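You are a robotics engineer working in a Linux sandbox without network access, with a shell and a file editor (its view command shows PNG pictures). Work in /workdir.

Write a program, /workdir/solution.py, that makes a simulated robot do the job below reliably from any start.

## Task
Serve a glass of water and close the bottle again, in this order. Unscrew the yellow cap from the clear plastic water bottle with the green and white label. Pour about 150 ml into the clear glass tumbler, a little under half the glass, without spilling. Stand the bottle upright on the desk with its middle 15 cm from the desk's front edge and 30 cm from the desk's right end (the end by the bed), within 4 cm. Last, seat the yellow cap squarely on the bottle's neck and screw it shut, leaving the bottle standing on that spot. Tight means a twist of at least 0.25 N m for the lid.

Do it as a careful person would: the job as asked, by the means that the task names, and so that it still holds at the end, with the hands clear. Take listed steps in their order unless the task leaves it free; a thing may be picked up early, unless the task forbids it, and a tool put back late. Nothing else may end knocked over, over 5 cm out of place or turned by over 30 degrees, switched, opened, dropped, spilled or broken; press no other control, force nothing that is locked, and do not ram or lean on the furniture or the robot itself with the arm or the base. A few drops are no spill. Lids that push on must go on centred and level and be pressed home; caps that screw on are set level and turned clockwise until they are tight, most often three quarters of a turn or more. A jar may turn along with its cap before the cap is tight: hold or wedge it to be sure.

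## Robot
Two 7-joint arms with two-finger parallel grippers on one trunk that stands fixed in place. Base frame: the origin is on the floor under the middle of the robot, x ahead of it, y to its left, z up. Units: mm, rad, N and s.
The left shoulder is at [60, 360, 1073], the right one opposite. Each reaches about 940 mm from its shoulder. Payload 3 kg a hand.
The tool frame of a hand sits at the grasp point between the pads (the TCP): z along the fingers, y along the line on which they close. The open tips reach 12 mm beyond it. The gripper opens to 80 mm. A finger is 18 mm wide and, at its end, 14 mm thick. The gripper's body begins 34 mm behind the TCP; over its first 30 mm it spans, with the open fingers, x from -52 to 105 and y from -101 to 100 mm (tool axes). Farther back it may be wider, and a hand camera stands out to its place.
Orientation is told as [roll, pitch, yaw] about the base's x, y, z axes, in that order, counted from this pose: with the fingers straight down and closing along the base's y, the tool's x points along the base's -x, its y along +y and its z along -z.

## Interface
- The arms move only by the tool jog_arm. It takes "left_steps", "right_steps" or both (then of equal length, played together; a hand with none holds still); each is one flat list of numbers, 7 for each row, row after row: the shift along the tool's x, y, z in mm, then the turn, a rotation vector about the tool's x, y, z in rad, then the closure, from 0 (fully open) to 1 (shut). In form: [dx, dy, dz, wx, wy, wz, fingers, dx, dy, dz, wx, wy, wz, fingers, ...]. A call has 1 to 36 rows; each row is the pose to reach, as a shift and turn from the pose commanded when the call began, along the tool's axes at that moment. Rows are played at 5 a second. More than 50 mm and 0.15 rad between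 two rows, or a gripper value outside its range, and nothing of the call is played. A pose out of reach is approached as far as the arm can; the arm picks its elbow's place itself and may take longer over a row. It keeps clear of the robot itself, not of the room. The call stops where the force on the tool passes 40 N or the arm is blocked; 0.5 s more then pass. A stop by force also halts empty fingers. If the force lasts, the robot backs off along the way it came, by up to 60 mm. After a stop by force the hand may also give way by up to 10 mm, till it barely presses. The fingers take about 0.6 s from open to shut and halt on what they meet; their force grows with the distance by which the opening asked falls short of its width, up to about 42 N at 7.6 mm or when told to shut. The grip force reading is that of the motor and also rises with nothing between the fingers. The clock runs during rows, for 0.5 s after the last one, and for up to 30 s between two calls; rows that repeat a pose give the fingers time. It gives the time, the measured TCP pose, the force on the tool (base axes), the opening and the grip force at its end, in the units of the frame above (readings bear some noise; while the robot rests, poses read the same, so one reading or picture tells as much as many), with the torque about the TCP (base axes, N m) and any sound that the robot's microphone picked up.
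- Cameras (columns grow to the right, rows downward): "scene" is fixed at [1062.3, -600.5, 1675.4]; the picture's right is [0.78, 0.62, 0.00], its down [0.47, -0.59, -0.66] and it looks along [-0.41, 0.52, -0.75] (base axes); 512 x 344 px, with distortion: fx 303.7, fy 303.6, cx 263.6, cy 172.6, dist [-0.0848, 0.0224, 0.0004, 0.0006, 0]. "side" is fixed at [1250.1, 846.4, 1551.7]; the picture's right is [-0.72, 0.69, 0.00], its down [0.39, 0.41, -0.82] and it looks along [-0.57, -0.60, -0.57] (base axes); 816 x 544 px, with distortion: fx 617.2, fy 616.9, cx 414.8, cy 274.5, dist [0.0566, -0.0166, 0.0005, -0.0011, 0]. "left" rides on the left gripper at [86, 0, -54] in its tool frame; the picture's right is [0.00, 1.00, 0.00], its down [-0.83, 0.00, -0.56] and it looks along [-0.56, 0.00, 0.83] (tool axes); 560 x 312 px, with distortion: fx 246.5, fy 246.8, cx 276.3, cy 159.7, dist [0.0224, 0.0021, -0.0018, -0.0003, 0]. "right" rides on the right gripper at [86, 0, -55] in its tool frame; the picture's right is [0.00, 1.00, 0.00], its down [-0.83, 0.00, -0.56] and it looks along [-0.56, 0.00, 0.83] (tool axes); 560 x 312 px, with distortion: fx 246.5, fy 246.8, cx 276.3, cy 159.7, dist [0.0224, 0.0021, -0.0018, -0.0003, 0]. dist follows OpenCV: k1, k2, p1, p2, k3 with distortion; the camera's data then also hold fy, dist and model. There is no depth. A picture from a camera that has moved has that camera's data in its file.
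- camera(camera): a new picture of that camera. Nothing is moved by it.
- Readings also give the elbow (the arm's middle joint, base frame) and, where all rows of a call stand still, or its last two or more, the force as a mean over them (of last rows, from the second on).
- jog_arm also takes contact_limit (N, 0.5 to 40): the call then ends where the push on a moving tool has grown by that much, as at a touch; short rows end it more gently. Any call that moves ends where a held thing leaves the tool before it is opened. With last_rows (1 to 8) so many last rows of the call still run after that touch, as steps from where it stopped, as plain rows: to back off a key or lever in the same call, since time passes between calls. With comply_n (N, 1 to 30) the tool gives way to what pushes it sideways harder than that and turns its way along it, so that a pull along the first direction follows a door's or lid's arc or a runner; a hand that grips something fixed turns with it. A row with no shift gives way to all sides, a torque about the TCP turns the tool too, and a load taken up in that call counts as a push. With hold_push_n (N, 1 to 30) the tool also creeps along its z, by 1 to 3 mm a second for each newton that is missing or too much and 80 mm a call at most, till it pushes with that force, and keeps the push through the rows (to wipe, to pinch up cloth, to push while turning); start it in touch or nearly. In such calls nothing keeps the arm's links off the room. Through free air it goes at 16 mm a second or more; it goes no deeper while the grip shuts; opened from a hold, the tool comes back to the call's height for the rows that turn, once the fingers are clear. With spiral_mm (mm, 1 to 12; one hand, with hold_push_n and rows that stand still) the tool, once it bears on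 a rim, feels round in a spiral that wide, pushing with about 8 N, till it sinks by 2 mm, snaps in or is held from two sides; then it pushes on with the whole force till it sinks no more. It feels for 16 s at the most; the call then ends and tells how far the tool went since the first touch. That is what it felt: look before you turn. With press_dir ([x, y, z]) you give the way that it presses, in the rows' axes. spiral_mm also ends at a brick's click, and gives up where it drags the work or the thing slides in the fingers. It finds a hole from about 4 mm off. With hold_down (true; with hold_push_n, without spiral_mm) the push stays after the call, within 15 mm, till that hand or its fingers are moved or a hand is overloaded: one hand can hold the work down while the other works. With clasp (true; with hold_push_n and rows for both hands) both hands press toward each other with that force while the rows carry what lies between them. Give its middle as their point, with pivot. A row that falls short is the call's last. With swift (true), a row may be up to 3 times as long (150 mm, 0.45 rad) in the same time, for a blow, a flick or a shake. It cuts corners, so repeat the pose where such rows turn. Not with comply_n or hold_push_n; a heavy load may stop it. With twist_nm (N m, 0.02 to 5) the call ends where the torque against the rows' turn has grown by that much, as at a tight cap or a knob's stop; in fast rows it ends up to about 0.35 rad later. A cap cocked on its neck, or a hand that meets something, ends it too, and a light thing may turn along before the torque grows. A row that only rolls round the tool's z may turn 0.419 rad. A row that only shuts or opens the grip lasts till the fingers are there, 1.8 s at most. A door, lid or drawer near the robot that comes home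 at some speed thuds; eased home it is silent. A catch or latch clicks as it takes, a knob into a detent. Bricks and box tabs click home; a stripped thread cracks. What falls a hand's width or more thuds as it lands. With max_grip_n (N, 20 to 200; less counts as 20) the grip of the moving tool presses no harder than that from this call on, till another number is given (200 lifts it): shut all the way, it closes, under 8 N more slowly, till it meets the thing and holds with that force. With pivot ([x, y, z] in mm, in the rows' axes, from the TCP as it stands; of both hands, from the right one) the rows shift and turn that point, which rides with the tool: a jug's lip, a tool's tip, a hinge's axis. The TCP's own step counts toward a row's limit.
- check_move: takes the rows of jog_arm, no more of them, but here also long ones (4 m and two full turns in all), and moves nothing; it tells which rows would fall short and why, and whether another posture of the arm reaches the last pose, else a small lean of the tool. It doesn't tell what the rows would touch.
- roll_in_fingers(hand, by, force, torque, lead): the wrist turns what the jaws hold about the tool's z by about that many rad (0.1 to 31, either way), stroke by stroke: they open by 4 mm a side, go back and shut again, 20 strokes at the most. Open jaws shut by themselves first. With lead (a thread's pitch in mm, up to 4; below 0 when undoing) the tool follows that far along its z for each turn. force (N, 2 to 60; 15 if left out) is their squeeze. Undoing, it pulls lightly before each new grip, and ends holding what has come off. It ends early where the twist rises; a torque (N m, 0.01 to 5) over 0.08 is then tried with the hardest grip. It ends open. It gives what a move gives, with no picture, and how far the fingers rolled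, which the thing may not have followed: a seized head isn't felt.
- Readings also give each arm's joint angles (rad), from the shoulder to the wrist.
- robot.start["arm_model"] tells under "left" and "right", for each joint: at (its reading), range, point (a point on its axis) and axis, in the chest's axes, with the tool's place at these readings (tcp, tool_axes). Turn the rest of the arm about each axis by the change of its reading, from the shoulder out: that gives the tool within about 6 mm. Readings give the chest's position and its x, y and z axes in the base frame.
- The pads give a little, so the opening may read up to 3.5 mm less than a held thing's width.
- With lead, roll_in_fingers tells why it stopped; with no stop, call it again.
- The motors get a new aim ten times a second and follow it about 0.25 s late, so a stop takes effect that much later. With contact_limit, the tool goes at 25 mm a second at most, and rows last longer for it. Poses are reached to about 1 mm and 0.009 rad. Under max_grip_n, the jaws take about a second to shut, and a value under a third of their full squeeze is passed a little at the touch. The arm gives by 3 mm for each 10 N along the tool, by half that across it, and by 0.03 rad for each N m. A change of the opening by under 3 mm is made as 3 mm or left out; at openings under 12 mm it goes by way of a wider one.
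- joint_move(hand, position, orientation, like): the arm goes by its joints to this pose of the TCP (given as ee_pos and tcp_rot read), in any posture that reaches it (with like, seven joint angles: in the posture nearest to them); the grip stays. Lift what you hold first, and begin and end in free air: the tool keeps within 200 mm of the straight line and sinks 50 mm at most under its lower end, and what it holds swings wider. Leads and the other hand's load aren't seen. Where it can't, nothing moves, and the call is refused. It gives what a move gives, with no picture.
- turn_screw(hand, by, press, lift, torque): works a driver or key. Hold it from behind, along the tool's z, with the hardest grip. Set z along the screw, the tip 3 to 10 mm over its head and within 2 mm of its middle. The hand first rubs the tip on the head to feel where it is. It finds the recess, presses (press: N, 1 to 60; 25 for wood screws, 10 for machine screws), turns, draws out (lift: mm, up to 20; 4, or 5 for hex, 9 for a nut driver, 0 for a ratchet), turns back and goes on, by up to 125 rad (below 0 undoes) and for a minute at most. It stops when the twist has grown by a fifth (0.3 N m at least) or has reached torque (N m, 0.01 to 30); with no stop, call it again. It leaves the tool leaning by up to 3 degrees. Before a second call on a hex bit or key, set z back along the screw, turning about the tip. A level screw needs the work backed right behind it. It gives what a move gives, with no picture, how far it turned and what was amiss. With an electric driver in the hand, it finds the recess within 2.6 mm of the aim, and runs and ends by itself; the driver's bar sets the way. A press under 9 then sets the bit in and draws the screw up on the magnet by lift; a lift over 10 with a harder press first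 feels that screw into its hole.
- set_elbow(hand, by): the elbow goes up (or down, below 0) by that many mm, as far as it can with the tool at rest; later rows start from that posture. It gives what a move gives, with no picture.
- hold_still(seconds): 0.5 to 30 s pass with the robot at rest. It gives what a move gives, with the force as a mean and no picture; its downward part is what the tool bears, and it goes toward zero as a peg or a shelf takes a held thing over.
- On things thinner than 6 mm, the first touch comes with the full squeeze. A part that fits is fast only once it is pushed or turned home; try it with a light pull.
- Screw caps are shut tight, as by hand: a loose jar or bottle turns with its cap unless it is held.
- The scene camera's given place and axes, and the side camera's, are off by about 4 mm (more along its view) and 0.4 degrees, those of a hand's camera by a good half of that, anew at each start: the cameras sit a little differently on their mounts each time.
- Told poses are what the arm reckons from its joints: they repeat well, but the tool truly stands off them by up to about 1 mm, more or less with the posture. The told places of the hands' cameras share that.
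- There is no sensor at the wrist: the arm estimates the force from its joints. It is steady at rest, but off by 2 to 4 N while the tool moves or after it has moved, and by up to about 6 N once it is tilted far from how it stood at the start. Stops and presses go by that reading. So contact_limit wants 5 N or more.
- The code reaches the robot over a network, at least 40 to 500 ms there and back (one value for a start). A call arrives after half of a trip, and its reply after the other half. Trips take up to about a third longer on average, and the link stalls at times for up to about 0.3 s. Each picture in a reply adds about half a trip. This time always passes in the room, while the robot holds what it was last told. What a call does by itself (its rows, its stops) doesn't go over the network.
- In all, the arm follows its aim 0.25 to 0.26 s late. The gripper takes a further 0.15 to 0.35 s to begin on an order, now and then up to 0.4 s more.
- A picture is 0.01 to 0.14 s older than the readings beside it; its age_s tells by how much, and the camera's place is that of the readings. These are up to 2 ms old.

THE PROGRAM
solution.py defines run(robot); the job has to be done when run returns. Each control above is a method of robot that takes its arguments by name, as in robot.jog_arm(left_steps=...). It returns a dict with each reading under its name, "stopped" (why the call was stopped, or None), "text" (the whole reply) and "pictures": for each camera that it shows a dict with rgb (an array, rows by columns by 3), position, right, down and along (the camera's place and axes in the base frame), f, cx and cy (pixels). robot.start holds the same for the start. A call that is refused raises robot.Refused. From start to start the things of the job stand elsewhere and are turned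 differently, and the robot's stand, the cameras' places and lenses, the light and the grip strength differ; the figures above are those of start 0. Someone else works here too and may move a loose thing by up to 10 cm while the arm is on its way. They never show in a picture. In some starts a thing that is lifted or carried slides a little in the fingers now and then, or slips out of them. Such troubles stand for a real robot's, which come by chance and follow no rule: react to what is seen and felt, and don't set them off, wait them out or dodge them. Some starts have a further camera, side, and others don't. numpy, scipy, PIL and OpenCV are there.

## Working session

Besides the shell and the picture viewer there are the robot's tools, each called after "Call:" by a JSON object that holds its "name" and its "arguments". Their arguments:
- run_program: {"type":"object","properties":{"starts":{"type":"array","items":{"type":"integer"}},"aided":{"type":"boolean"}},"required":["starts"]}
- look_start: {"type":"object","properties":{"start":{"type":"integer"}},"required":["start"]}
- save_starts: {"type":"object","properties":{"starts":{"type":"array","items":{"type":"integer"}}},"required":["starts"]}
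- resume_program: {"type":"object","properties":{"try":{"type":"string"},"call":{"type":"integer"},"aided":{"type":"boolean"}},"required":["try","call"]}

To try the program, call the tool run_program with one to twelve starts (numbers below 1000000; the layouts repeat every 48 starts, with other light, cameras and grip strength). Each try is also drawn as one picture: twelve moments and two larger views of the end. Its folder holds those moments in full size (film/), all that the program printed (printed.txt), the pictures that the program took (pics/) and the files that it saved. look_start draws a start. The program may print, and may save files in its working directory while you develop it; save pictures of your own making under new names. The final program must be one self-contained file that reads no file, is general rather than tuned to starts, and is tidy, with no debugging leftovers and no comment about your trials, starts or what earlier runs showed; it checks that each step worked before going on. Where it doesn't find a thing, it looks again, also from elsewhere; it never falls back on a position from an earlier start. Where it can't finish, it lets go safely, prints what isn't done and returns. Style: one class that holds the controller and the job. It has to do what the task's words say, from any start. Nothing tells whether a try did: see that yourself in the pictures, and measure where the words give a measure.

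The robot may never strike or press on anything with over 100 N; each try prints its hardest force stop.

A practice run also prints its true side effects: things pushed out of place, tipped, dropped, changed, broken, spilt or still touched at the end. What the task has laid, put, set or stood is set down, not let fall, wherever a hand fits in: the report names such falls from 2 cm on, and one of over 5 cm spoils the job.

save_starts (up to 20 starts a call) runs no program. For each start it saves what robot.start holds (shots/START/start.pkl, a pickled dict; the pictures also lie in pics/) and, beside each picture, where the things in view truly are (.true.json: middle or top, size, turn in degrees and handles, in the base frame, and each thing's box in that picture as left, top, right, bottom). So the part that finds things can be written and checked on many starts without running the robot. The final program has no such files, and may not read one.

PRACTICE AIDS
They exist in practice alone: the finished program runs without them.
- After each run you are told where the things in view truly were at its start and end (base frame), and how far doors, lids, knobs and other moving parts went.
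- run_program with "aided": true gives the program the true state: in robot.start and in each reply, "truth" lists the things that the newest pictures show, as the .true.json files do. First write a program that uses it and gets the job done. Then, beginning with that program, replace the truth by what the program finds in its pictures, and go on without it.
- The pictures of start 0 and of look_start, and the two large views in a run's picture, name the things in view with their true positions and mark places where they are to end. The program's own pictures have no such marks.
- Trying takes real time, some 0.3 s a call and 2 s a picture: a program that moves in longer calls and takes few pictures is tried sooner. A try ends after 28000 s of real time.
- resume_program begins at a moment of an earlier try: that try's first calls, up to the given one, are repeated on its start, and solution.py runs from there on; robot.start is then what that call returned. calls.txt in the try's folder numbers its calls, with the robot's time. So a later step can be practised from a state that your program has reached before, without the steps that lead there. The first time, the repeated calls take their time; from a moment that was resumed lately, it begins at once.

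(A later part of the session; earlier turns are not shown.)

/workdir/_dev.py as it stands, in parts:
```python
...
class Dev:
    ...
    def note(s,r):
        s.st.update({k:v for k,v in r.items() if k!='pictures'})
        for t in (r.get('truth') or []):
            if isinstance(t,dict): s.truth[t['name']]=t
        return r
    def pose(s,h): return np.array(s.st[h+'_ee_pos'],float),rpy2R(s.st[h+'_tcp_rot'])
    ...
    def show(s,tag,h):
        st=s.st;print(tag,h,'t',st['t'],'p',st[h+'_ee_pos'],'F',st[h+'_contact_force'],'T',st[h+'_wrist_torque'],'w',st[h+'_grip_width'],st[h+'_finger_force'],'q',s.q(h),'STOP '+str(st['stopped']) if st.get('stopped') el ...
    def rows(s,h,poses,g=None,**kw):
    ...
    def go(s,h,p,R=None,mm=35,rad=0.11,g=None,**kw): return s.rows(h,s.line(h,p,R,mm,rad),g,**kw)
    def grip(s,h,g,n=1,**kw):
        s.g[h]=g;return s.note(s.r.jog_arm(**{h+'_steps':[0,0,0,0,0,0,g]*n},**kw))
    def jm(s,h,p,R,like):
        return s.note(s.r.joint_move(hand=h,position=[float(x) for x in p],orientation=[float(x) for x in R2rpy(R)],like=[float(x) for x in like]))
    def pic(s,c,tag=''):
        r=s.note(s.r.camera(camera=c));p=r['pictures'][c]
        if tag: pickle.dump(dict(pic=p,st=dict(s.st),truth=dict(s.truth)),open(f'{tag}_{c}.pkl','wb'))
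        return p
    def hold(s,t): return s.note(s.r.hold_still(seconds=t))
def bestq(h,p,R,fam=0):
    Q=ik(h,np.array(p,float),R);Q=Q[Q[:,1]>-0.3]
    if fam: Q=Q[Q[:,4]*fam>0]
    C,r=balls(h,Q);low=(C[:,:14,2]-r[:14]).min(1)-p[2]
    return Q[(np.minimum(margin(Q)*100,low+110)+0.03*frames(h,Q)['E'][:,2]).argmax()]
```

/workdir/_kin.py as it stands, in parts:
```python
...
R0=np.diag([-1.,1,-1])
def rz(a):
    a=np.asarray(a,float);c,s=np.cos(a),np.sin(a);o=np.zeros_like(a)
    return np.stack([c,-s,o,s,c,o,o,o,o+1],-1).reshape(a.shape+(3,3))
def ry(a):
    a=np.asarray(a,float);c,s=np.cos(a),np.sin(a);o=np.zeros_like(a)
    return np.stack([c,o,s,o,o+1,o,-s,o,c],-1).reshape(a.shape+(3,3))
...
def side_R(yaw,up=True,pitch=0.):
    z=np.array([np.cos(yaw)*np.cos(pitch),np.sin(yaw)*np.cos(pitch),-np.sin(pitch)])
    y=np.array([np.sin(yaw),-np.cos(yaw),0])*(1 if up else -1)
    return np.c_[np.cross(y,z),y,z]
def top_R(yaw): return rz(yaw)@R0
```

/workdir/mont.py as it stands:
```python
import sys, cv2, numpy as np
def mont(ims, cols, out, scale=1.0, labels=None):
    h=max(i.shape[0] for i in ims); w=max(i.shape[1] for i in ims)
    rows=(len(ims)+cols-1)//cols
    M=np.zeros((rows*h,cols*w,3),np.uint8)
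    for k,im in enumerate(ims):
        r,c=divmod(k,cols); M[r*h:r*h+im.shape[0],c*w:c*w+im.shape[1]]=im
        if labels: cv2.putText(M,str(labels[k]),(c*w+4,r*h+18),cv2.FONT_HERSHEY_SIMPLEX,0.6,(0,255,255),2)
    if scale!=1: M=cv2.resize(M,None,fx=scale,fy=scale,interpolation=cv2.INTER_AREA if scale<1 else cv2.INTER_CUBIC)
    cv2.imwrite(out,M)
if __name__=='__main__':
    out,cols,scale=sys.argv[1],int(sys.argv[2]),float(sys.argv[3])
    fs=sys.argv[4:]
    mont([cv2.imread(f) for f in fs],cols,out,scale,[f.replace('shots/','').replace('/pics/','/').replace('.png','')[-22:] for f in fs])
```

```bash
cd /workdir; ls runs/003_start5 runs/003_start5/pics | head -70 | tr '\n' ' '; grep -v "^{'water" runs/003_start5/printed.txt | cut -c1-420 | tail -n +2 | grep -v "^right_\|^chest\|^left_"; cat runs/003_start5/calls.txt | cut -c1-100
```

```text
runs/003_start5: a_left.pkl b_left.pkl c_left.pkl calls.txt d_left.pkl d_side.pkl e_right.pkl f_right.pkl film film.png g_right.pkl g_side.pkl h0_right.pkl h0_side.pkl pics printed.txt solution.py  runs/003_start5/pics: 000_left.json 000_left.png 000_right.json 000_right.png 000_scene.json 000_scene.png 000_side.json 000_side.png 004_left.json 004_left.png 006_left.json 006_left.png 009_left.json 009_left.png 015_left.json 015_left.png 016_side.json 016_side.png 019_right.json 019_right.png 021_right.json 021_right.png 023_right.json 023_right.png 024_side.json 024_side.png 027_right.json 027_right.png 028_side.json 028_side.png t: 4.5
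jm left t 4.5 p [566.9, 338.1, 1100.4] F [1.6, -5.4, 0.5] T [0.06, -0.02, 0.26] w 80.0 0.0 q [-2.06  0.68  1.92  2.57  1.77  0.66  0.49] 
t: 6.5
left joints allow a turn about the tool's z of: [3.665, -1.92]
pre left t 6.5 p [566.7, 338.1, 899.7] F [1.0, -3.7, 1.7] T [0.11, -0.14, 0.26] w 80.0 0.1 q [-1.44  0.82  1.09  2.48  1.74  0.85  0.04] 
pre2 left t 8.8 p [630.9, 275.4, 899.2] F [-0.2, -3.4, -0.4] T [-0.04, -0.2, 0.28] w 80.0 0.1 q [-1.2   0.93  1.09  2.3   1.91  0.74 -0.05] 
at left t 13.2 p [685.5, 219.4, 899.8] F [0.2, -2.9, 0.8] T [-0.03, 0.14, 0.31] w 80.0 0.0 q [-0.98  1.    1.06  2.11  2.02  0.68 -0.09] 
grip left t 16.2 p [685.5, 219.7, 900.2] F [0.8, -2.3, 0.4] T [-0.14, 0.01, 0.24] w 57.5 17.0 q [-0.98  1.    1.06  2.11  2.02  0.68 -0.09] 
 80.0
left joints allow a turn about the tool's z of: [3.84, -2.618]
grip left t 18.0 p [685.4, 219.7, 900.2] F [0.8, -2.4, 0.5] T [-0.16, 0.01, 0.24] w 57.5 16.9 q [-0.98  1.    1.06  2.11  2.02  0.68 -0.09] 
grip left t 19.6 p [685.6, 219.5, 900.3] F [0.2, -2.8, -0.1] T [-0.09, 0.0, 0.26] w 55.4 33.3 q [-0.98  1.    1.06  2.11  2.02  0.68 -0.09] 
grip left t 21.5 p [685.6, 219.5, 900.3] F [0.1, -2.9, 0.0] T [-0.09, 0.02, 0.26] w 55.4 33.5 q [-0.98  1.    1.06  2.11  2.02  0.68 -0.09] 
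above right t 25.9 p [646.7, 134.8, 1102.3] F [0.3, -0.3, -0.1] T [0.0, -0.02, 0.13] w 80.0 0.1 q [ 0.65  0.99  0.19  0.45 -0.16  1.7   0.33] 
above right t 27.5 p [646.6, 135.8, 1100.8] F [1.2, 0.2, -0.8] T [-0.02, 0.09, 0.04] w 80.0 0.0 q [ 0.65  0.99  0.19  0.46 -0.16  1.7   0.33] 
at right t 29.1 p [646.9, 137.3, 1098.2] F [-0.3, -0.5, 0.4] T [-0.06, -0.03, 0.1] w 80.0 0.1 q [ 0.65  1.    0.18  0.44 -0.16  1.7   0.33] 
t: 35.2
fingers rolled: 0.0
strokes: 0
stopped: the jaws are shut, and hold nothing ['stopped', 'text', 't', 'left_ee_pos', 'left_tcp_rot', 'left_contact_force', 'left_mean force', 'left_wrist_torque', 'left_grip_width', 'left_finger_force', 'left_joint angles', 'left_elbow', 'right_ee_pos', 'right_tcp_rot', 'right_contact_force', 'right_mean force', 'right_wrist_torque', 'right_grip_width', 'right_finger_force', 'right_joint angles', 'right_elbow', 'ches
roll right t 35.2 p [647.1, 137.2, 1098.0] F [-0.2, -0.5, -0.1] T [-0.05, -0.02, 0.1] w 0.0 0.0 q [ 0.65  1.    0.18  0.44 -0.16  1.7   0.33] STOP the jaws are shut, and hold nothing
roll left t 35.2 p [685.6, 219.5, 900.2] F [1.9, -2.8, -0.3] T [-0.13, -0.03, 0.16] w 55.4 32.6 q [-0.98  1.    1.06  2.11  2.02  0.68 -0.09] STOP the jaws are shut, and hold nothing
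1 4.5 s joint_move
2 6.5 s jog_arm
3 7.0 s camera
4 8.8 s jog_arm
5 9.1 s camera
6 13.2 s jog_arm
7 13.8 s camera
8 16.2 s jog_arm
9 18.0 s hold_still
10 19.6 s jog_arm
11 21.5 s hold_still
12 21.9 s camera
13 22.4 s camera
14 25.9 s jog_arm
15 26.2 s camera
16 27.5 s jog_arm
17 27.8 s camera
18 29.1 s jog_arm
19 29.4 s camera
20 29.9 s camera
21 35.2 s roll_in_fingers
22 35.6 s camera
23 36.1 s camera
```

View /workdir/runs/003_start5/film.png

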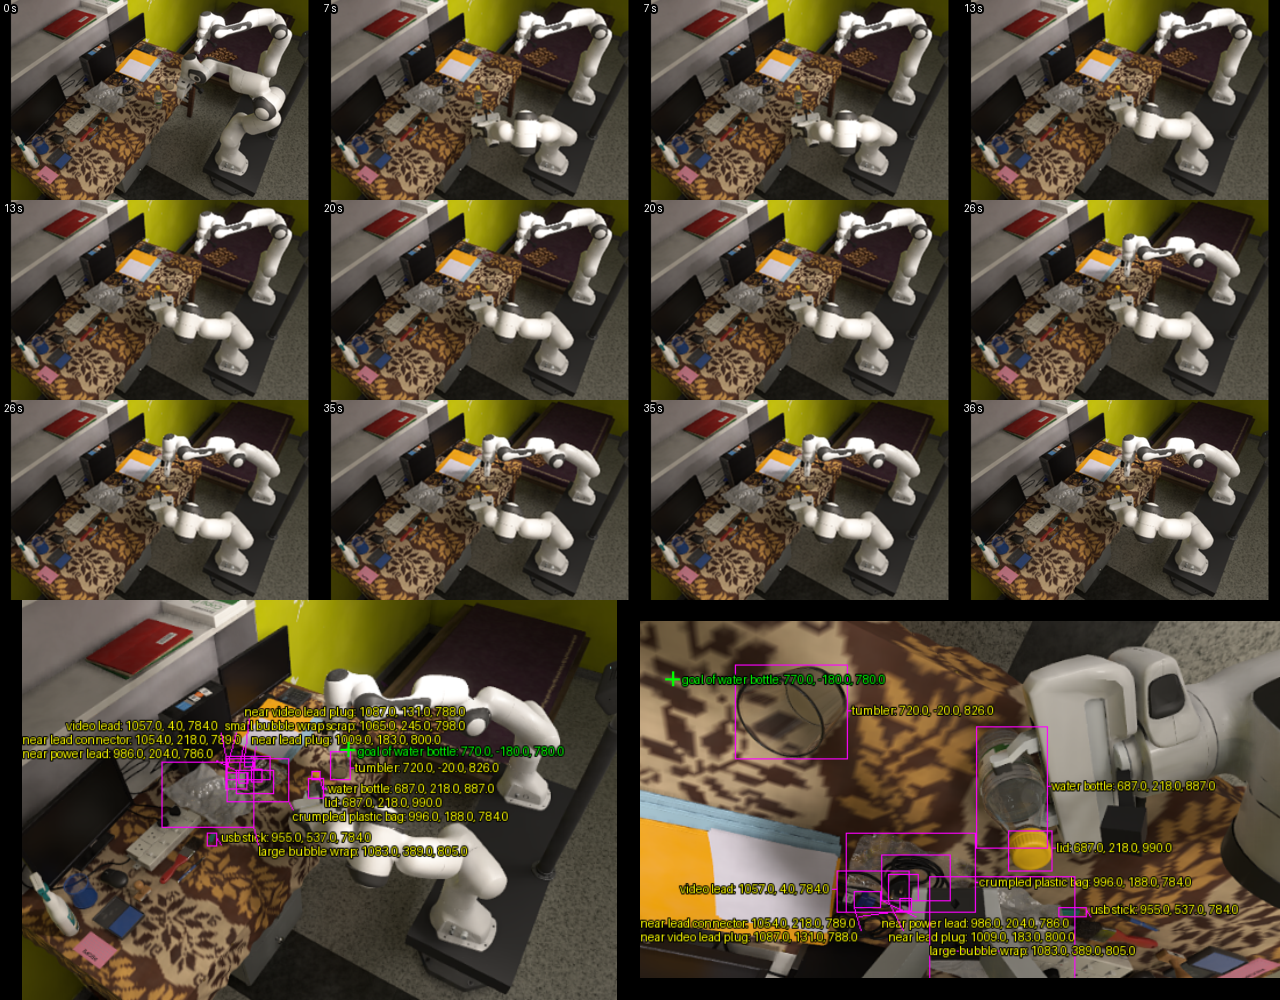

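```bash
cd /workdir; python3 mont.py view/m1.png 2 1.4 runs/003_start5/pics/{004_left,006_left,009_left,015_left}.png; grep -A32 "^t: 35.2" runs/003_start5/printed.txt | cut -c1-900 | tail -22 | grep -v "^{" | head -14; grep -c . runs/003_start5/printed.txt
```

```text
left_wrist_torque: [-0.13, -0.03, 0.16]
left_grip_width: 55.4
left_finger_force: 32.6
left_joint angles: [-0.981, 1.0, 1.061, 2.11, 2.021, 0.679, -0.086]
left_elbow: [280.0, 558.9, 1210.0]
right_ee_pos: [647.1, 137.2, 1098.0]
right_tcp_rot: [0.0, -0.002, 0.407]
right_contact_force: [-0.2, -0.5, -0.1]
right_mean force: [-0.18, -0.49, -0.08]
right_wrist_torque: [-0.05, -0.02, 0.1]
right_grip_width: 0.0
right_finger_force: 0.0
right_joint angles: [0.653, 1.005, 0.183, 0.44, -0.157, 1.7, 0.325]
right_elbow: [297.1, -159.1, 1174.0]
85
```

View /workdir/view/m1.png

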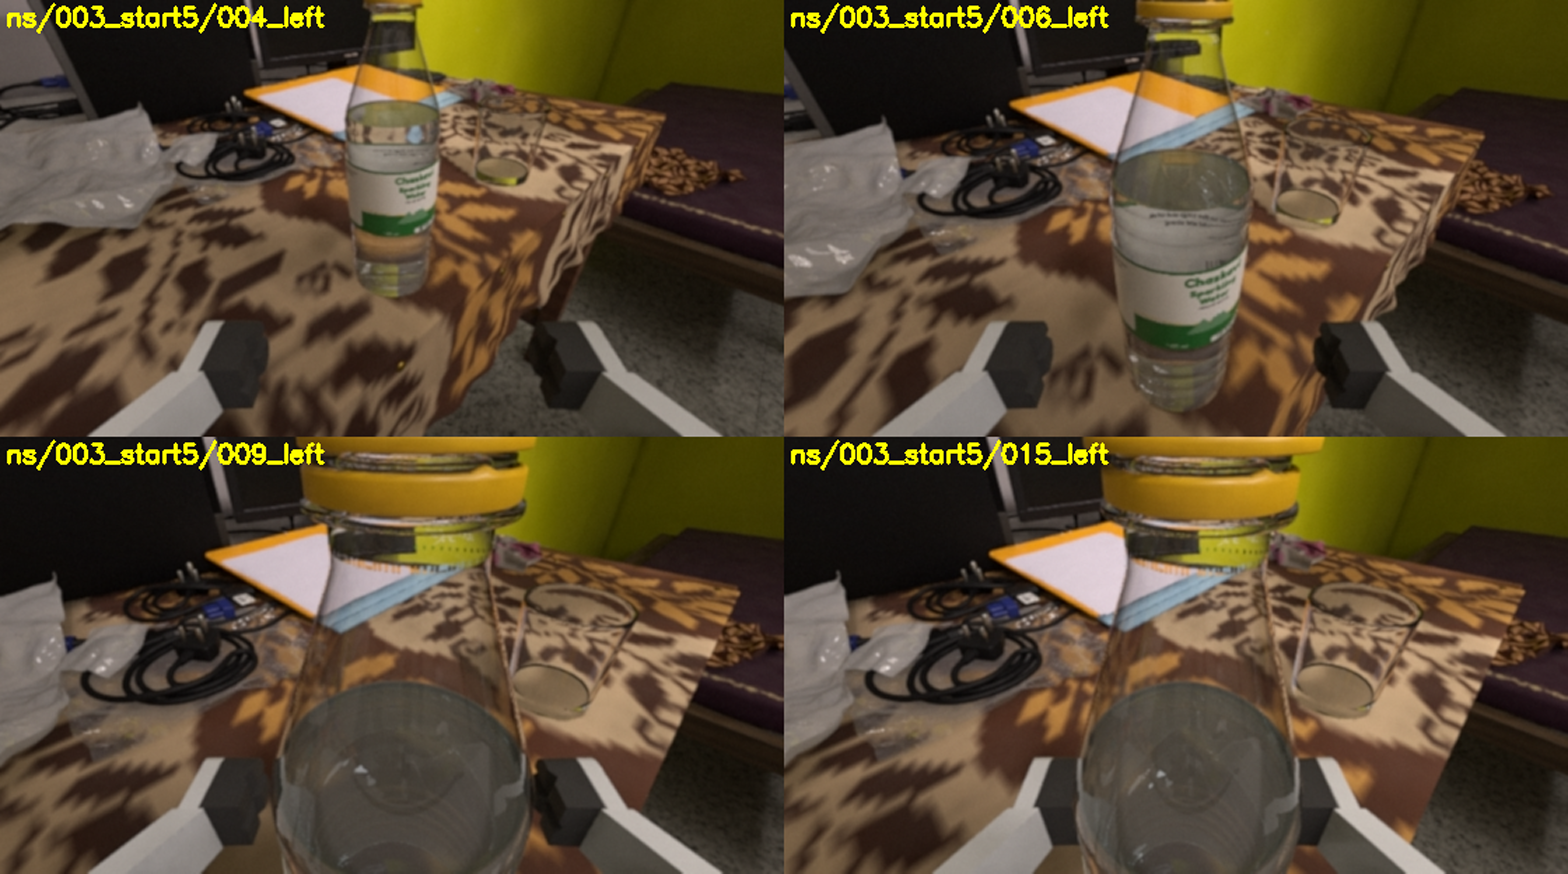

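```bash
cd /workdir; cat > _e2.py <<'E'
def tail(r): return ' | '.join(l for l in r['text'].split('\n') if not l.startswith(('left_','right_','chest','t:','left joints','right joints')))
def run(robot):
    d=Dev(robot)
    B=np.array(d.truth['water bottle']['centre']);T=np.array(d.truth['tumbler']['centre'])
    R=side_R(np.radians(-45));z=R[:,2];G=np.array([B[0],B[1],908.])
    pre=G-120*z;hi=pre+[0,0,170]
    d.jm('left',hi,R,bestq('left',hi,R,1));d.go('left',pre,R)
    d.go('left',G-3*z,R,mm=15);d.show('at','left')
    for zz in (860,875,890,900,910,920,930,940,908):
        d.go('left',np.r_[(G-3*z)[:2],zz],R,mm=10);d.grip('left',1,max_grip_n=20);print(zz,d.st['left_grip_width'],d.st['left_finger_force'])
        if zz!=908: d.grip('left',0)
    d.grip('left',1,max_grip_n=200);d.show('grip','left');d.pic('left','a');d.hold(1);print(d.st['left_mean force'])
    p,_=d.pose('left');d.go('left',p+[0,0,15],R,mm=8);d.hold(1);d.show('lift','left');print(d.st['left_mean force']);d.pic('left','b')
    W=np.array([660.,100,908])
    d.go('left',W-3*z+[0,0,15],R,mm=20);d.hold(1);d.show('carry','left');print(d.st['left_mean force'])
    d.go('left',W-3*z+[0,0,-6],R,mm=3,contact_limit=6);d.show('down','left');d.hold(1);print(d.st['left_mean force']);d.pic('left','c')
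    Rt=top_R(np.radians(45))
    d.go('right',[W[0],W[1],1080],Rt);d.show('above','right');d.pic('right','e');print(d.truth['lid'])
    C=np.array(d.truth['lid']['centre'])
    d.go('right',[C[0],C[1],1030],Rt);d.show('above','right');d.pic('right','f')
    d.go('right',[C[0],C[1],C[2]+4],Rt,mm=10,contact_limit=8);d.show('at','right');d.pic('right','g');d.pic('side','g');d.pic('left','g')
    for k in range(3):
        r=d.note(robot.roll_in_fingers(hand='right',by=-9,force=25,torque=1.5,lead=-3));print(tail(r));d.show('roll','right');d.show('roll','left');d.pic('right',f'h{k}');d.pic('left',f'h{k}')
        print(d.truth['lid'],d.truth['water bottle'])
        if d.st['right_grip_width']<33: break
E
cat _kin.py _dev.py _e2.py > solution.py
```

```text
(no output)
```

Call:
{"name": "run_program", "arguments": {"starts": [5], "aided": true}}

```text
start 5: the program ran to its end; ended at 85 s after 51 calls; force stops 0; side effects: water is still touched; picture: runs/004_start5/film.png
truly, at the start (base frame, mm): water bottle middle [687.0, 218.0, 886.0], turned -106.0 degrees; tumbler middle [720.0, -20.0, 826.0], turned -111.0 degrees; front desk strip top [755.0, 185.0, 780.0], turned -90.0 degrees; lid middle [687.0, 218.0, 990.0], turned -107.0 degrees
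truly, at the end (base frame, mm): water bottle middle [659.0, 100.0, 887.0], turned -106.0 degrees; tumbler middle [720.0, -20.0, 826.0], turned -111.0 degrees; front desk strip top [755.0, 185.0, 780.0], turned -90.0 degrees; lid middle [660.0, 100.0, 990.0], turned -106.0 degrees; near power lead middle [986.0, 204.0, 786.0]; crumpled plastic bag middle [996.0, 188.0, 784.0], its own corners [[909.0, 291.0, 787.0], [919.0, 102.0, 780.0], [1080.0, 84.0, 781.0], [1078.0, 284.0, 780.0]], 80% lying open; near lead plug middle [1009.0, 183.0, 800.0], turned 35.0 degrees; near lead connector middle [1054.0, 218.0, 789.0], turned -174.0 degrees; video lead middle [1057.0, 4.0, 784.0]; small bubble wrap scrap middle [1065.0, 245.0, 798.0], its own corners [[1011.0, 260.0, 790.0], [1046.0, 192.0, 809.0], [1118.0, 231.0, 787.0], [1081.0, 298.0, 783.0]], 95% lying open; near video lead plug middle [1087.0, 131.0, 788.0], turned 172.0 degrees
 -3.9, 0.5] T [-0.06, -0.21, 0.24] w 80.0 0.1 q [-1.11  1.26  1.25  2.08  1.93  0.43 -0.21] 
860 58.2 12.8
875 57.3 18.7
890 57.5 17.9
900 58.0 16.7
910 57.3 18.3
920 57.7 16.1
930 52.9 17.7
940 47.1 14.0
908 57.3 18.6
grip left t 54.4 p [684.7, 220.3, 908.3] F [1.0, -3.1, 1.9] T [0.06, -0.08, 0.14] w 55.2 39.8 q [-1.12  1.27  1.25  2.08  1.93  0.43 -0.22] 
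[1.02, -3.13, 1.9]
lift left t 60.3 p [685.4, 220.6, 922.5] F [1.9, -3.5, -5.4] T [-0.08, -0.19, 0.09] w 55.2 40.5 q [-1.13  1.25  1.27  2.09  1.95  0.42 -0.21] 
[1.98, -3.44, -5.43]
carry left t 65.0 p [658.3, 101.6, 923.6] F [1.3, -2.9, -4.9] T [-0.15, -0.08, 0.28] w 55.2 40.4 q [-0.91  1.22  1.23  2.1   2.36  0.55 -0.55] 
[1.26, -3.01, -4.8]
down left t 67.4 p [658.2, 101.8, 908.2] F [1.8, -3.8, -2.6] T [0.06, 0.0, 0.12] w 55.2 40.0 q [-0.89  1.23  1.2   2.09  2.33  0.57 -0.54] STOP stopped in row 8 (left hand): the force on the tool changed by as much as was asked; the commanded pose now lies on the row's line, as far along as the tool got
[1.81, -3.7, -2.6]
above right t 72.5 p [660.0, 100.5, 1081.5] F [1.0, 0.6, 0.9] T [-0.02, 0.12, 0.0] w 80.0 0.1 q [ 0.54  0.77  0.22  0.9  -0.15  1.48 -0.07] 
{'name': 'lid', 'centre': [660.0, 100.0, 990.0], 'size': [32.0, 32.0, 13.0], 'yaw': -106.0, 'tilt': 0, 'foot_top_z': [984.0, 997.0]}
above right t 74.4 p [659.7, 100.0, 1028.8] F [-0.2, 1.5, -0.6] T [-0.26, -0.09, 0.02] w 80.0 0.0 q [ 0.52  0.76  0.22  1.06 -0.15  1.33 -0.07] 
at right t 76.9 p [660.3, 100.2, 1017.2] F [-0.3, 0.3, 0.5] T [0.03, -0.09, -0.04] w 80.0 0.0 q [ 0.52  0.76  0.22  1.09 -0.15  1.3  -0.07] STOP stopped in row 3 (right hand): the force on the tool changed by as much as was asked (hand on the other arm); the commanded pose now lies on the row's line, as far along as the tool got
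fingers rolled: 0.0 | strokes: 0 | stopped: the jaws are shut, and hold nothing
roll right t 83.6 p [660.0, 99.9, 1017.2] F [0.3, 1.6, -1.1] T [-0.17, 0.1, -0.02] w 0.0 0.1 q [ 0.52  0.76  0.22  1.09 -0.15  1.3  -0.07] STOP the jaws are shut, and hold nothing
roll left t 83.6 p [658.0, 101.8, 908.4] F [0.6, -4.2, -1.2] T [-0.01, -0.15, 0.28] w 55.2 40.1 q [-0.89  1.23  1.2   2.09  2.33  0.57 -0.54] STOP the jaws are shut, and hold nothing
{'name': 'lid', 'centre': [660.0, 100.0, 990.0], 'size': [32.0, 32.0, 13.0], 'yaw': -106.0, 'tilt': 0, 'foot_top_z': [984.0, 997.0]} {'name': 'water bottle', 'centre': [659.0, 100.0, 887.0], 'size': [64.0, 64.0, 213.0], 'yaw': -106.0, 'tilt': 0, 'foot_top_z': [780.0, 993.0]}
```

```bash
cd /workdir; ls runs/004_start5/pics/*.png | xargs -n1 basename | tr '\n' ' '; f=$(ls runs/004_start5/pics/*.png | tail -n +5); python3 - <<'E'
import pickle,cv2
from mont import mont
g=lambda n: pickle.load(open(f'runs/004_start5/{n}.pkl','rb'))['pic']['rgb'][...,::-1].copy()
mont([g('e_right'),g('g_right'),g('g_left'),g('g_side')[100:412,130:690]],2,'view/m1.png',1.3)
E
grep -n "" runs/004_start5/calls.txt | tail -22 | cut -d: -f2 | tr '\n' ';'
```

```text
000_left.png 000_right.png 000_scene.png 000_side.png 040_left.png 045_left.png 051_left.png 054_right.png 056_right.png 058_right.png 059_side.png 061_left.png 064_right.png 065_left.png 30 54.4 s jog_arm;31 54.8 s camera;32 57.0 s hold_still;33 58.4 s jog_arm;34 60.3 s hold_still;35 60.7 s camera;36 63.1 s jog_arm;37 65.0 s hold_still;38 67.4 s jog_arm;39 69.3 s hold_still;40 69.7 s camera;41 72.5 s jog_arm;42 72.9 s camera;43 74.4 s jog_arm;44 74.8 s camera;45 76.9 s jog_arm;46 77.2 s camera;47 77.8 s camera;48 78.4 s camera;49 83.6 s roll_in_fingers;50 84.0 s camera;51 84.5 s camera;
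```

View /workdir/view/m1.png

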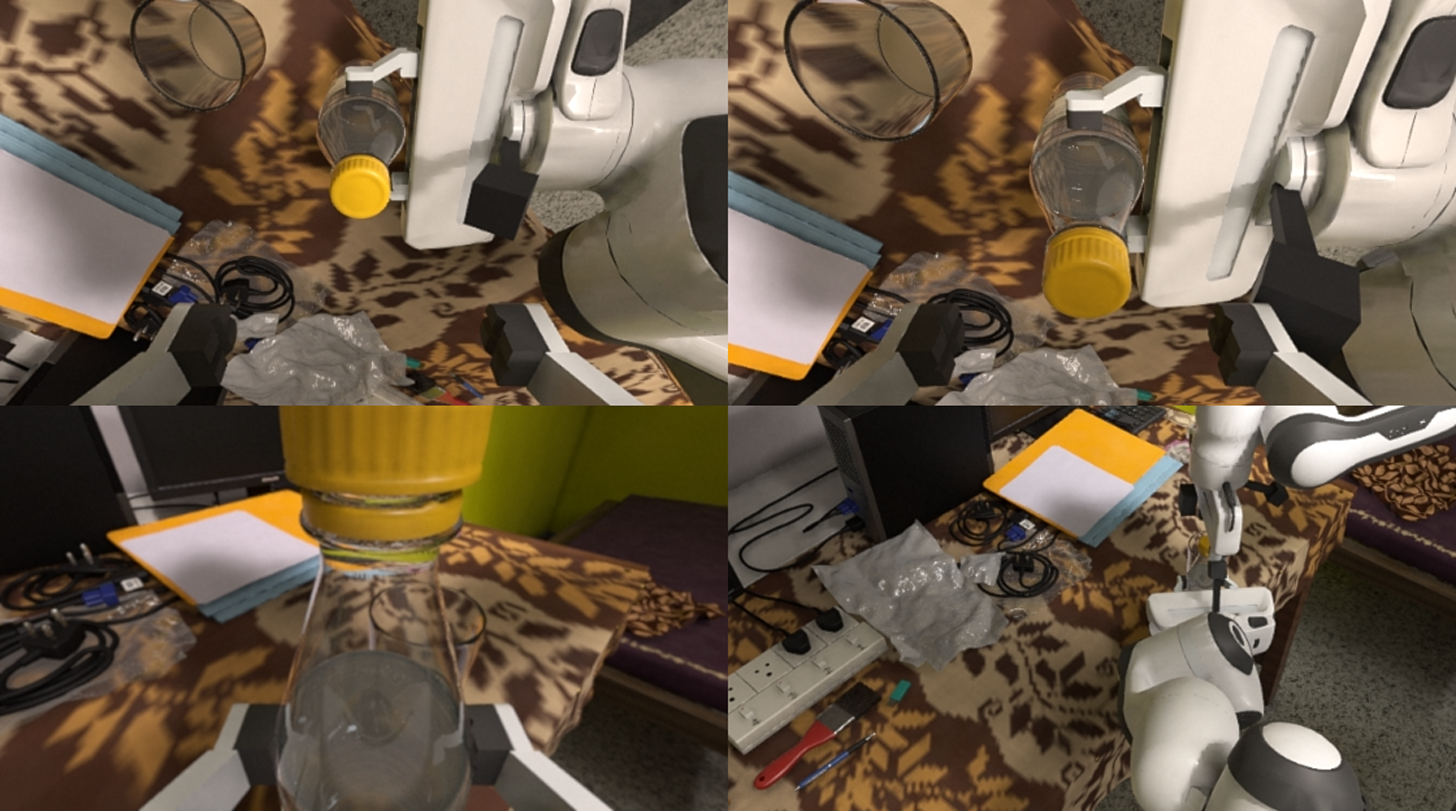

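```bash
cd /workdir; cat >> _dev.py <<'E'
def tail(r): return ' | '.join(l for l in r['text'].split('\n') if not l.startswith(('left_','right_','chest','t:','left joints','right joints')))
E
cat > _e3.py <<'E'
def run(robot):
    d=Dev(robot)
    B=np.array(d.truth['water bottle']['centre']);T=np.array(d.truth['tumbler']['centre'])
    R=side_R(np.radians(-60),False,np.radians(5));z=R[:,2]*[1,1,0];G=np.array([B[0],B[1],914.])
    pre=G-100*z;hi=pre+[0,0,170]
    d.jm('left',hi,R,bestq('left',hi,R,1));d.show('jm','left');d.go('left',pre,R);d.pic('left','p')
    d.go('left',G-3*z,R,mm=15);d.show('at','left')
    d.grip('left',1,max_grip_n=200,n=5);d.show('grip','left');d.pic('left','a');d.hold(1);print(d.st['left_mean force'])
    p,_=d.pose('left')
    for k in range(4):
        d.go('left',p+[0,0,15],R,mm=4);d.hold(2);print('up',d.st['left_mean force'],d.st['left_wrist_torque'])
        d.go('left',p+[0,0,30],R,mm=4);d.hold(2);print('up2',d.st['left_mean force'],d.st['left_wrist_torque'])
        d.go('left',p+[0,0,15],R,mm=4);d.hold(2);print('dn',d.st['left_mean force'],d.st['left_wrist_torque'])
        d.go('left',p+[0,0,5],R,mm=4);d.hold(2);print('dn2',d.st['left_mean force'],d.st['left_wrist_torque'])
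    d.pic('left','b')
    W=np.array([660.,100,914])
    d.go('left',p+[0,0,15],R,mm=8)
    d.go('left',W-3*z+[0,0,15],R,mm=20);d.show('carry','left')
    d.go('left',W-3*z+[0,0,-6],R,mm=3,contact_limit=6);d.show('down','left');d.hold(1);print(d.st['left_mean force']);d.pic('left','c')
    Rt=top_R(np.radians(45))
    d.go('right',[W[0],W[1],1080],Rt,g=0.35);d.show('above','right');d.pic('right','e');print(d.truth['lid'])
    C=np.array(d.truth['lid']['centre'])
    d.go('right',[C[0],C[1],1030],Rt);d.show('above','right');d.pic('right','f')
    d.go('right',[C[0],C[1],C[2]+4],Rt,mm=10,contact_limit=8);d.show('at','right');d.pic('right','g');d.pic('side','g');d.pic('left','g')
    for k in range(3):
        r=d.note(robot.roll_in_fingers(hand='right',by=-9,force=25,torque=1.5,lead=-3));print(tail(r));d.show('roll','right');d.show('roll','left');d.pic('right',f'h{k}');d.pic('left',f'h{k}')
        print(d.truth['lid'],d.truth['water bottle'])
        if d.st['right_grip_width']<33: break
E
cat _kin.py _dev.py _e3.py > solution.py
```

```text
(no output)
```

Call:
{"name": "run_program", "arguments": {"starts": [5], "aided": true}}

```text
start 5: the program ran to its end; ended at 132 s after 56 calls; force stops 0; side effects: water broken; water is still touched; water/cap is still touched; picture: runs/005_start5/film.png
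truly, at the start (base frame, mm): water bottle middle [687.0, 218.0, 886.0], turned -106.0 degrees; tumbler middle [720.0, -20.0, 826.0], turned -111.0 degrees; front desk strip top [755.0, 185.0, 780.0], turned -90.0 degrees; lid middle [687.0, 218.0, 990.0], turned -107.0 degrees
truly, at the end (base frame, mm): water bottle middle [660.0, 100.0, 887.0], turned -104.0 degrees; tumbler middle [720.0, -20.0, 826.0], turned -111.0 degrees; front desk strip top [755.0, 185.0, 780.0], turned -90.0 degrees; lid middle [661.0, 100.0, 998.0], turned -85.0 degrees; near power lead middle [986.0, 204.0, 786.0]; crumpled plastic bag middle [996.0, 188.0, 784.0], its own corners [[909.0, 291.0, 787.0], [919.0, 102.0, 780.0], [1080.0, 84.0, 781.0], [1078.0, 284.0, 780.0]], 80% lying open; near lead plug middle [1009.0, 183.0, 800.0], turned 35.0 degrees; near lead connector middle [1054.0, 218.0, 789.0], turned -174.0 degrees; video lead middle [1057.0, 4.0, 784.0]; small bubble wrap scrap middle [1065.0, 245.0, 798.0], its own corners [[1011.0, 260.0, 790.0], [1046.0, 192.0, 809.0], [1118.0, 231.0, 787.0], [1081.0, 298.0, 783.0]], 95% lying open; near video lead plug middle [1087.0, 131.0, 788.0], turned 172.0 degrees
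0.44, -3.92, -4.35] [-0.03, -0.16, 0.23]
up2 [1.04, -4.58, -5.15] [-0.01, -0.24, 0.03]
dn [1.13, -3.72, -3.4] [0.08, -0.06, 0.21]
dn2 [2.0, -4.51, -4.52] [0.03, -0.06, 0.16]
up [1.9, -3.29, -5.26] [0.1, 0.07, 0.05]
up2 [-0.08, -3.24, -4.81] [-0.07, -0.08, 0.12]
dn [1.35, -3.63, -3.21] [0.12, -0.12, 0.21]
dn2 [2.21, -3.79, -2.81] [0.08, -0.02, 0.12]
up [0.94, -2.7, -5.7] [-0.14, -0.15, 0.0]
up2 [-0.1, -3.24, -4.87] [-0.08, -0.04, 0.15]
dn [0.74, -3.8, -3.14] [0.22, -0.02, 0.05]
dn2 [2.42, -4.21, -2.28] [0.26, 0.07, 0.07]
up [1.25, -3.21, -5.52] [-0.14, -0.26, -0.07]
up2 [1.29, -3.05, -5.81] [0.02, -0.29, -0.06]
dn [1.37, -4.0, -1.5] [0.34, -0.01, 0.19]
dn2 [1.07, -4.61, -3.7] [0.18, -0.12, 0.4]
carry left t 90.0 p [657.6, 102.1, 928.8] F [2.2, -2.7, -3.6] T [0.01, -0.15, 0.13] w 53.6 39.3 q [-0.59  0.69  0.87  2.11  2.    0.78 -2.94] 
down left t 92.3 p [658.8, 102.7, 915.9] F [1.4, -4.3, -3.2] T [0.02, -0.18, 0.15] w 53.6 39.5 q [-0.59  0.73  0.87  2.09  1.99  0.77 -2.96] STOP stopped in row 7 (left hand): the force on the tool changed by as much as was asked; the commanded pose now lies on the row's line, as far along as the tool got
[1.53, -4.33, -3.32]
above right t 98.2 p [660.2, 98.5, 1080.6] F [-0.5, 1.3, -0.4] T [-0.02, 0.01, 0.22] w 52.0 0.0 q [ 0.53  0.76  0.22  0.92 -0.15  1.47 -0.07] 
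{'name': 'lid', 'centre': [660.0, 99.0, 990.0], 'size': [32.0, 32.0, 13.0], 'yaw': -104.0, 'tilt': 0, 'foot_top_z': [984.0, 997.0]}
above right t 100.1 p [659.7, 99.1, 1031.2] F [0.3, 0.5, -0.8] T [-0.04, -0.03, 0.2] w 52.0 0.1 q [ 0.52  0.75  0.22  1.07 -0.15  1.33 -0.07] 
at right t 103.8 p [660.0, 100.4, 992.7] F [1.3, 1.2, 0.8] T [-0.01, 0.12, 0.06] w 52.0 0.1 q [ 0.52  0.77  0.21  1.13 -0.16  1.25 -0.07] 
heard: crack | fingers rolled: -6.632 | strokes: 3 | stopped: it has come off its thread and is still held
roll right t 131.2 p [660.6, 99.8, 1001.2] F [1.2, 1.5, -1.7] T [-0.04, 0.08, -0.06] w 30.8 23.8 q [ 0.25  0.88  0.7   1.09 -0.54  1.35 -3.4 ] STOP it has come off its thread and is still held
roll left t 131.2 p [658.6, 102.8, 915.7] F [-0.1, -2.9, -1.9] T [0.06, -0.15, 0.23] w 48.1 34.5 q [-0.59  0.73  0.86  2.09  2.    0.78 -2.96] STOP it has come off its thread and is still held
{'name': 'lid', 'centre': [661.0, 100.0, 998.0], 'size': [32.0, 32.0, 13.0], 'yaw': -85.0, 'tilt': 1, 'foot_top_z': [992.0, 1005.0]} {'name': 'water bottle', 'centre': [660.0, 100.0, 887.0], 'size': [64.0, 64.0, 213.0], 'yaw': -104.0, 'tilt': 0, 'foot_top_z': [780.0, 993.0]}
```

```bash
cd /workdir; cat > _e4.py <<'E'
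def run(robot):
    d=Dev(robot)
    B=np.array(d.truth['water bottle']['centre']);T=np.array(d.truth['tumbler']['centre'])
    R=side_R(np.radians(-60),False,np.radians(0));z=R[:,2]*[1,1,0];G=np.array([B[0],B[1],910.])
    pre=G-100*z;hi=pre+[0,0,170]
    d.jm('left',hi,R,bestq('left',hi,R,1));d.go('left',pre,R)
    d.go('left',G-3*z,R,mm=15);d.show('at','left')
    d.grip('left',1,max_grip_n=20);d.show('grip','left');d.pic('left','a')
    p,_=d.pose('left')
    W=np.array([660.,100,910])
    d.go('left',p+[0,0,15],R,mm=8)
    d.go('left',W-3*z+[0,0,15],R,mm=20);d.show('carry','left')
    d.go('left',W-3*z+[0,0,0],R,mm=3);d.show('down','left');d.pic('left','c')
    Rt=top_R(np.radians(45))
    d.go('right',[W[0],W[1],1060],Rt,g=0.35);d.pic('right','e');print(d.truth['lid'],d.truth['water bottle'])
    C=np.array(d.truth['lid']['centre'])
    d.go('right',[C[0],C[1],C[2]+4],Rt,mm=10);d.show('at','right')
    for k in range(3):
        r=d.note(robot.roll_in_fingers(hand='right',by=-9,force=20,torque=1.5,lead=-3));print(tail(r));d.show('roll','right');d.show('roll','left');d.pic('right',f'h{k}')
        print(d.truth['lid'],d.truth['water bottle'])
        if d.st['right_grip_width']<33: break
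    d.g['right']=1
    p,Rr=d.pose('right');d.go('right',p+[0,0,40],mm=8,max_grip_n=25);d.show('capup','right');d.pic('right','i');d.pic('left','i')
    n=14;d.rows('right',[(p+[0,0,40+k*3],rz(-2.4*k/20)@Rr) for k in range(1,21)]);d.show('unwind','right');d.pic('right','j')
    Rw=rz(np.radians(110))@ry(np.radians(-40))@R0
    d.go('right',[T[0]+40,T[1]-130,1060],top_R(np.radians(90)));d.go('right',[T[0]+40,T[1]-120,890],Rw);d.show('watch','right');d.pic('right','k');print(d.truth['lid'])
    u=np.array([np.cos(np.radians(30)),np.sin(np.radians(30)),0]);ax=np.cross([0,0,1],u)
    off=np.array([0,0,993-910.])+3*z+12*u
    def pose(th):
        Q=Rot.from_rotvec(ax*np.radians(th)).as_matrix()
        lip=np.r_[T[:2],0]-u*np.interp(th,[0,30,60,70],[90,60,14,10])
        lip[2]=np.interp(th,[0,20,40,60,70,80,90],[1008,1008,985,945,922,908,900])
        return lip-Q@off,Q@R
    p,_=d.pose('left');d.go('left',p+[0,0,15],R,mm=8);d.go('left',[595,30,925],R,mm=15);d.go('left',*pose(0),mm=15);d.show('p0','left')
    d.rows('left',[pose(t) for t in range(3,61,3)]);d.show('p60','left');d.pic('right','l')
    for th in range(62,90,2):
        r=d.rows('left',[pose(th-1),pose(th)]);f=[d.st['left_contact_force'][2]];tt=[tail(r)]
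        for k in range(4):
            r=d.hold(1);f.append(d.st['left_mean force'][2]);tt.append(tail(r))
        up=d.pose('left')[1]@(R.T@[0,0,1]);print(th,round(np.degrees(np.arccos(up[2])),2),f,d.st['left_grip_width'],tt);d.pic('right',f'm{th}');print(d.truth['water bottle']['tilt'],{k:v for k,v in d.truth['tumbler'].items() if k not in ('size','name')})
    d.rows('left',[pose(t) for t in range(87,-1,-3)]);d.show('p0','left');d.pic('right','n')
E
cat _kin.py _dev.py _e4.py > solution.py
```

```text
(no output)
```

Call:
{"name": "run_program", "arguments": {"starts": [5], "aided": true}}

```text
start 5: the program ran to its end; ended at 216 s after 113 calls; force stops 0; side effects: water is still touched; water/cap is still touched; picture: runs/006_start5/film.png
truly, at the start (base frame, mm): water bottle middle [687.0, 218.0, 886.0], turned -106.0 degrees; tumbler middle [720.0, -20.0, 826.0], turned -111.0 degrees; front desk strip top [755.0, 185.0, 780.0], turned -90.0 degrees; lid middle [687.0, 218.0, 990.0], turned -107.0 degrees
truly, at the end (base frame, mm): water bottle middle [631.0, -71.0, 900.0], turned -105.0 degrees; tumbler middle [720.0, -20.0, 826.0], turned -111.0 degrees; front desk strip top [755.0, 185.0, 780.0], turned -90.0 degrees; lid middle [759.0, -140.0, 887.0], turned 142.0 degrees; pink rag middle [969.0, -367.0, 788.0], its own corners [[887.0, -301.0, 781.0], [935.0, -423.0, 781.0], [1046.0, -442.0, 785.0], [1047.0, -290.0, 781.0]], 46% lying open; lower blue folder middle [1073.0, -113.0, 794.0], turned -86.0 degrees; lower blue folder cover middle [1074.0, -112.0, 796.0], turned to -0.0 degrees (shut 0.0, open 178.0); upper blue folder middle [1088.0, -106.0, 799.0], turned -86.0 degrees; upper blue folder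 cover middle [1089.0, -105.0, 801.0], turned to -0.0 degrees (shut 0.0, open 178.0); video lead middle [1057.0, 4.0, 784.0]; bottom paper sheet middle [1088.0, -37.0, 805.0], its own corners [[976.0, 54.0, 794.0], [989.0, -142.0, 795.0], [1200.0, -128.0, 816.0], [1186.0, 68.0, 815.0]], 100% lying open; top paper sheet middle [1089.0, -35.0, 806.0], its own corners [[974.0, 51.0, 794.0], [994.0, -144.0, 796.0], [1204.0, -122.0, 817.0], [1183.0, 73.0, 815.0]], 100% lying open; middle paper sheet middle [1090.0, -35.0, 806.0], its own corners [[972.0, 48.0, 794.0], [998.0, -146.0, 797.0], [1208.0, -117.0, 817.0], [1181.0, 77.0, 815.0]], 100% lying open; yellow folder middle [1120.0, -103.0, 805.0], turned -84.0 degrees; yellow folder cover middle [1121.0, -103.0, 807.0], turned to -0.0 degrees (shut 0.0, open 178.0); keyboard cord middle [1138.0, -230.0, 789.0]
truly, parts that move: lower blue folder cover turns from 0 (shut) to 178 (open) degrees: -0 at the start, -0 to -0 on the way, -0 at the end; upper blue folder cover turns from 0 (shut) to 178 (open) degrees: -0 at the start, -0 to -0 on the way, -0 at the end; yellow folder cover turns from 0 (shut) to 178 (open) degrees: -0 at the start, -0 to -0 on the way, -0 at the end
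.0] T [0.06, -0.29, 0.25] w 55.7 18.9 q [ 0.57  0.62 -0.06  1.98  2.55  1.12 -1.78] 
62 62.21 [-2.6, -2.65, -2.63, -2.66, -2.65] 55.7 ['', '', '', '', '']
62 {'centre': [720.0, -20.0, 826.0], 'yaw': -111.0, 'tilt': 0, 'foot_top_z': [780.0, 872.0]}
64 63.82 [-4.0, -4.59, -4.59, -4.61, -4.62] 55.7 ['', '', '', '', '']
64 {'centre': [720.0, -20.0, 826.0], 'yaw': -111.0, 'tilt': 0, 'foot_top_z': [780.0, 872.0]}
66 66.28 [-2.5, -2.65, -2.63, -2.65, -2.63] 55.7 ['', '', '', '', '']
66 {'centre': [720.0, -20.0, 826.0], 'yaw': -111.0, 'tilt': 0, 'foot_top_z': [780.0, 872.0]}
68 67.88 [-2.8, -2.74, -2.76, -2.77, -2.74] 55.7 ['', '', '', '', '']
68 {'centre': [720.0, -20.0, 826.0], 'yaw': -111.0, 'tilt': 0, 'foot_top_z': [780.0, 872.0]}
70 70.12 [-4.8, -4.8, -4.79, -4.79, -4.79] 55.7 ['', '', '', '', '']
70 {'centre': [720.0, -20.0, 826.0], 'yaw': -111.0, 'tilt': 0, 'foot_top_z': [780.0, 872.0]}
72 71.67 [-3.9, -3.89, -3.85, -3.82, -3.85] 55.7 ['', '', '', '', '']
72 {'centre': [720.0, -20.0, 826.0], 'yaw': -111.0, 'tilt': 0, 'foot_top_z': [780.0, 872.0]}
74 74.19 [-3.8, -3.92, -3.96, -3.95, -3.94] 55.7 ['', '', '', '', '']
74 {'centre': [720.0, -20.0, 826.0], 'yaw': -111.0, 'tilt': 0, 'foot_top_z': [780.0, 872.0]}
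76 75.79 [-4.2, -4.19, -4.2, -4.21, -4.22] 55.7 ['', '', '', '', '']
76 {'centre': [720.0, -20.0, 826.0], 'yaw': -111.0, 'tilt': 0, 'foot_top_z': [780.0, 872.0]}
78 78.08 [-4.0, -4.15, -4.13, -4.12, -4.1] 55.7 ['', '', '', '', '']
78 {'centre': [720.0, -20.0, 826.0], 'yaw': -111.0, 'tilt': 0, 'foot_top_z': [780.0, 872.0]}
80 80.03 [-4.0, -4.05, -3.95, -3.87, -3.87] 55.7 ['', '', '', '', '']
80 {'centre': [720.0, -20.0, 826.0], 'yaw': -111.0, 'tilt': 0, 'foot_top_z': [780.0, 872.0]}
82 82.32 [-4.2, -4.02, -3.89, -3.84, -3.77] 55.7 ['', '', '', '', '']
82 {'centre': [720.0, -20.0, 826.0], 'yaw': -111.0, 'tilt': 0, 'foot_top_z': [780.0, 872.0]}
84 83.87 [-4.4, -4.52, -4.4, -4.37, -4.3] 55.7 ['', '', '', '', '']
84 {'centre': [720.0, -20.0, 826.0], 'yaw': -111.0, 'tilt': 0, 'foot_top_z': [780.0, 872.0]}
86 85.99 [-3.9, -3.8, -3.68, -3.6, -3.57] 55.4 ['', '', '', '', '']
86 {'centre': [720.0, -20.0, 826.0], 'yaw': -111.0, 'tilt': 0, 'foot_top_z': [780.0, 872.0]}
88 88.11 [-3.5, -3.3, -3.17, -3.06, -3.04] 55.4 ['', '', '', '', '']
88 {'centre': [720.0, -20.0, 826.0], 'yaw': -111.0, 'tilt': 0, 'foot_top_z': [780.0, 872.0]}
p0 left t 215.3 p [629.6, -67.8, 924.5] F [0.4, -4.6, -1.4] T [0.07, -0.18, 0.25] w 55.4 17.8 q [ 0.75  0.59 -0.23  2.02  2.6   1.15 -2.76]
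```

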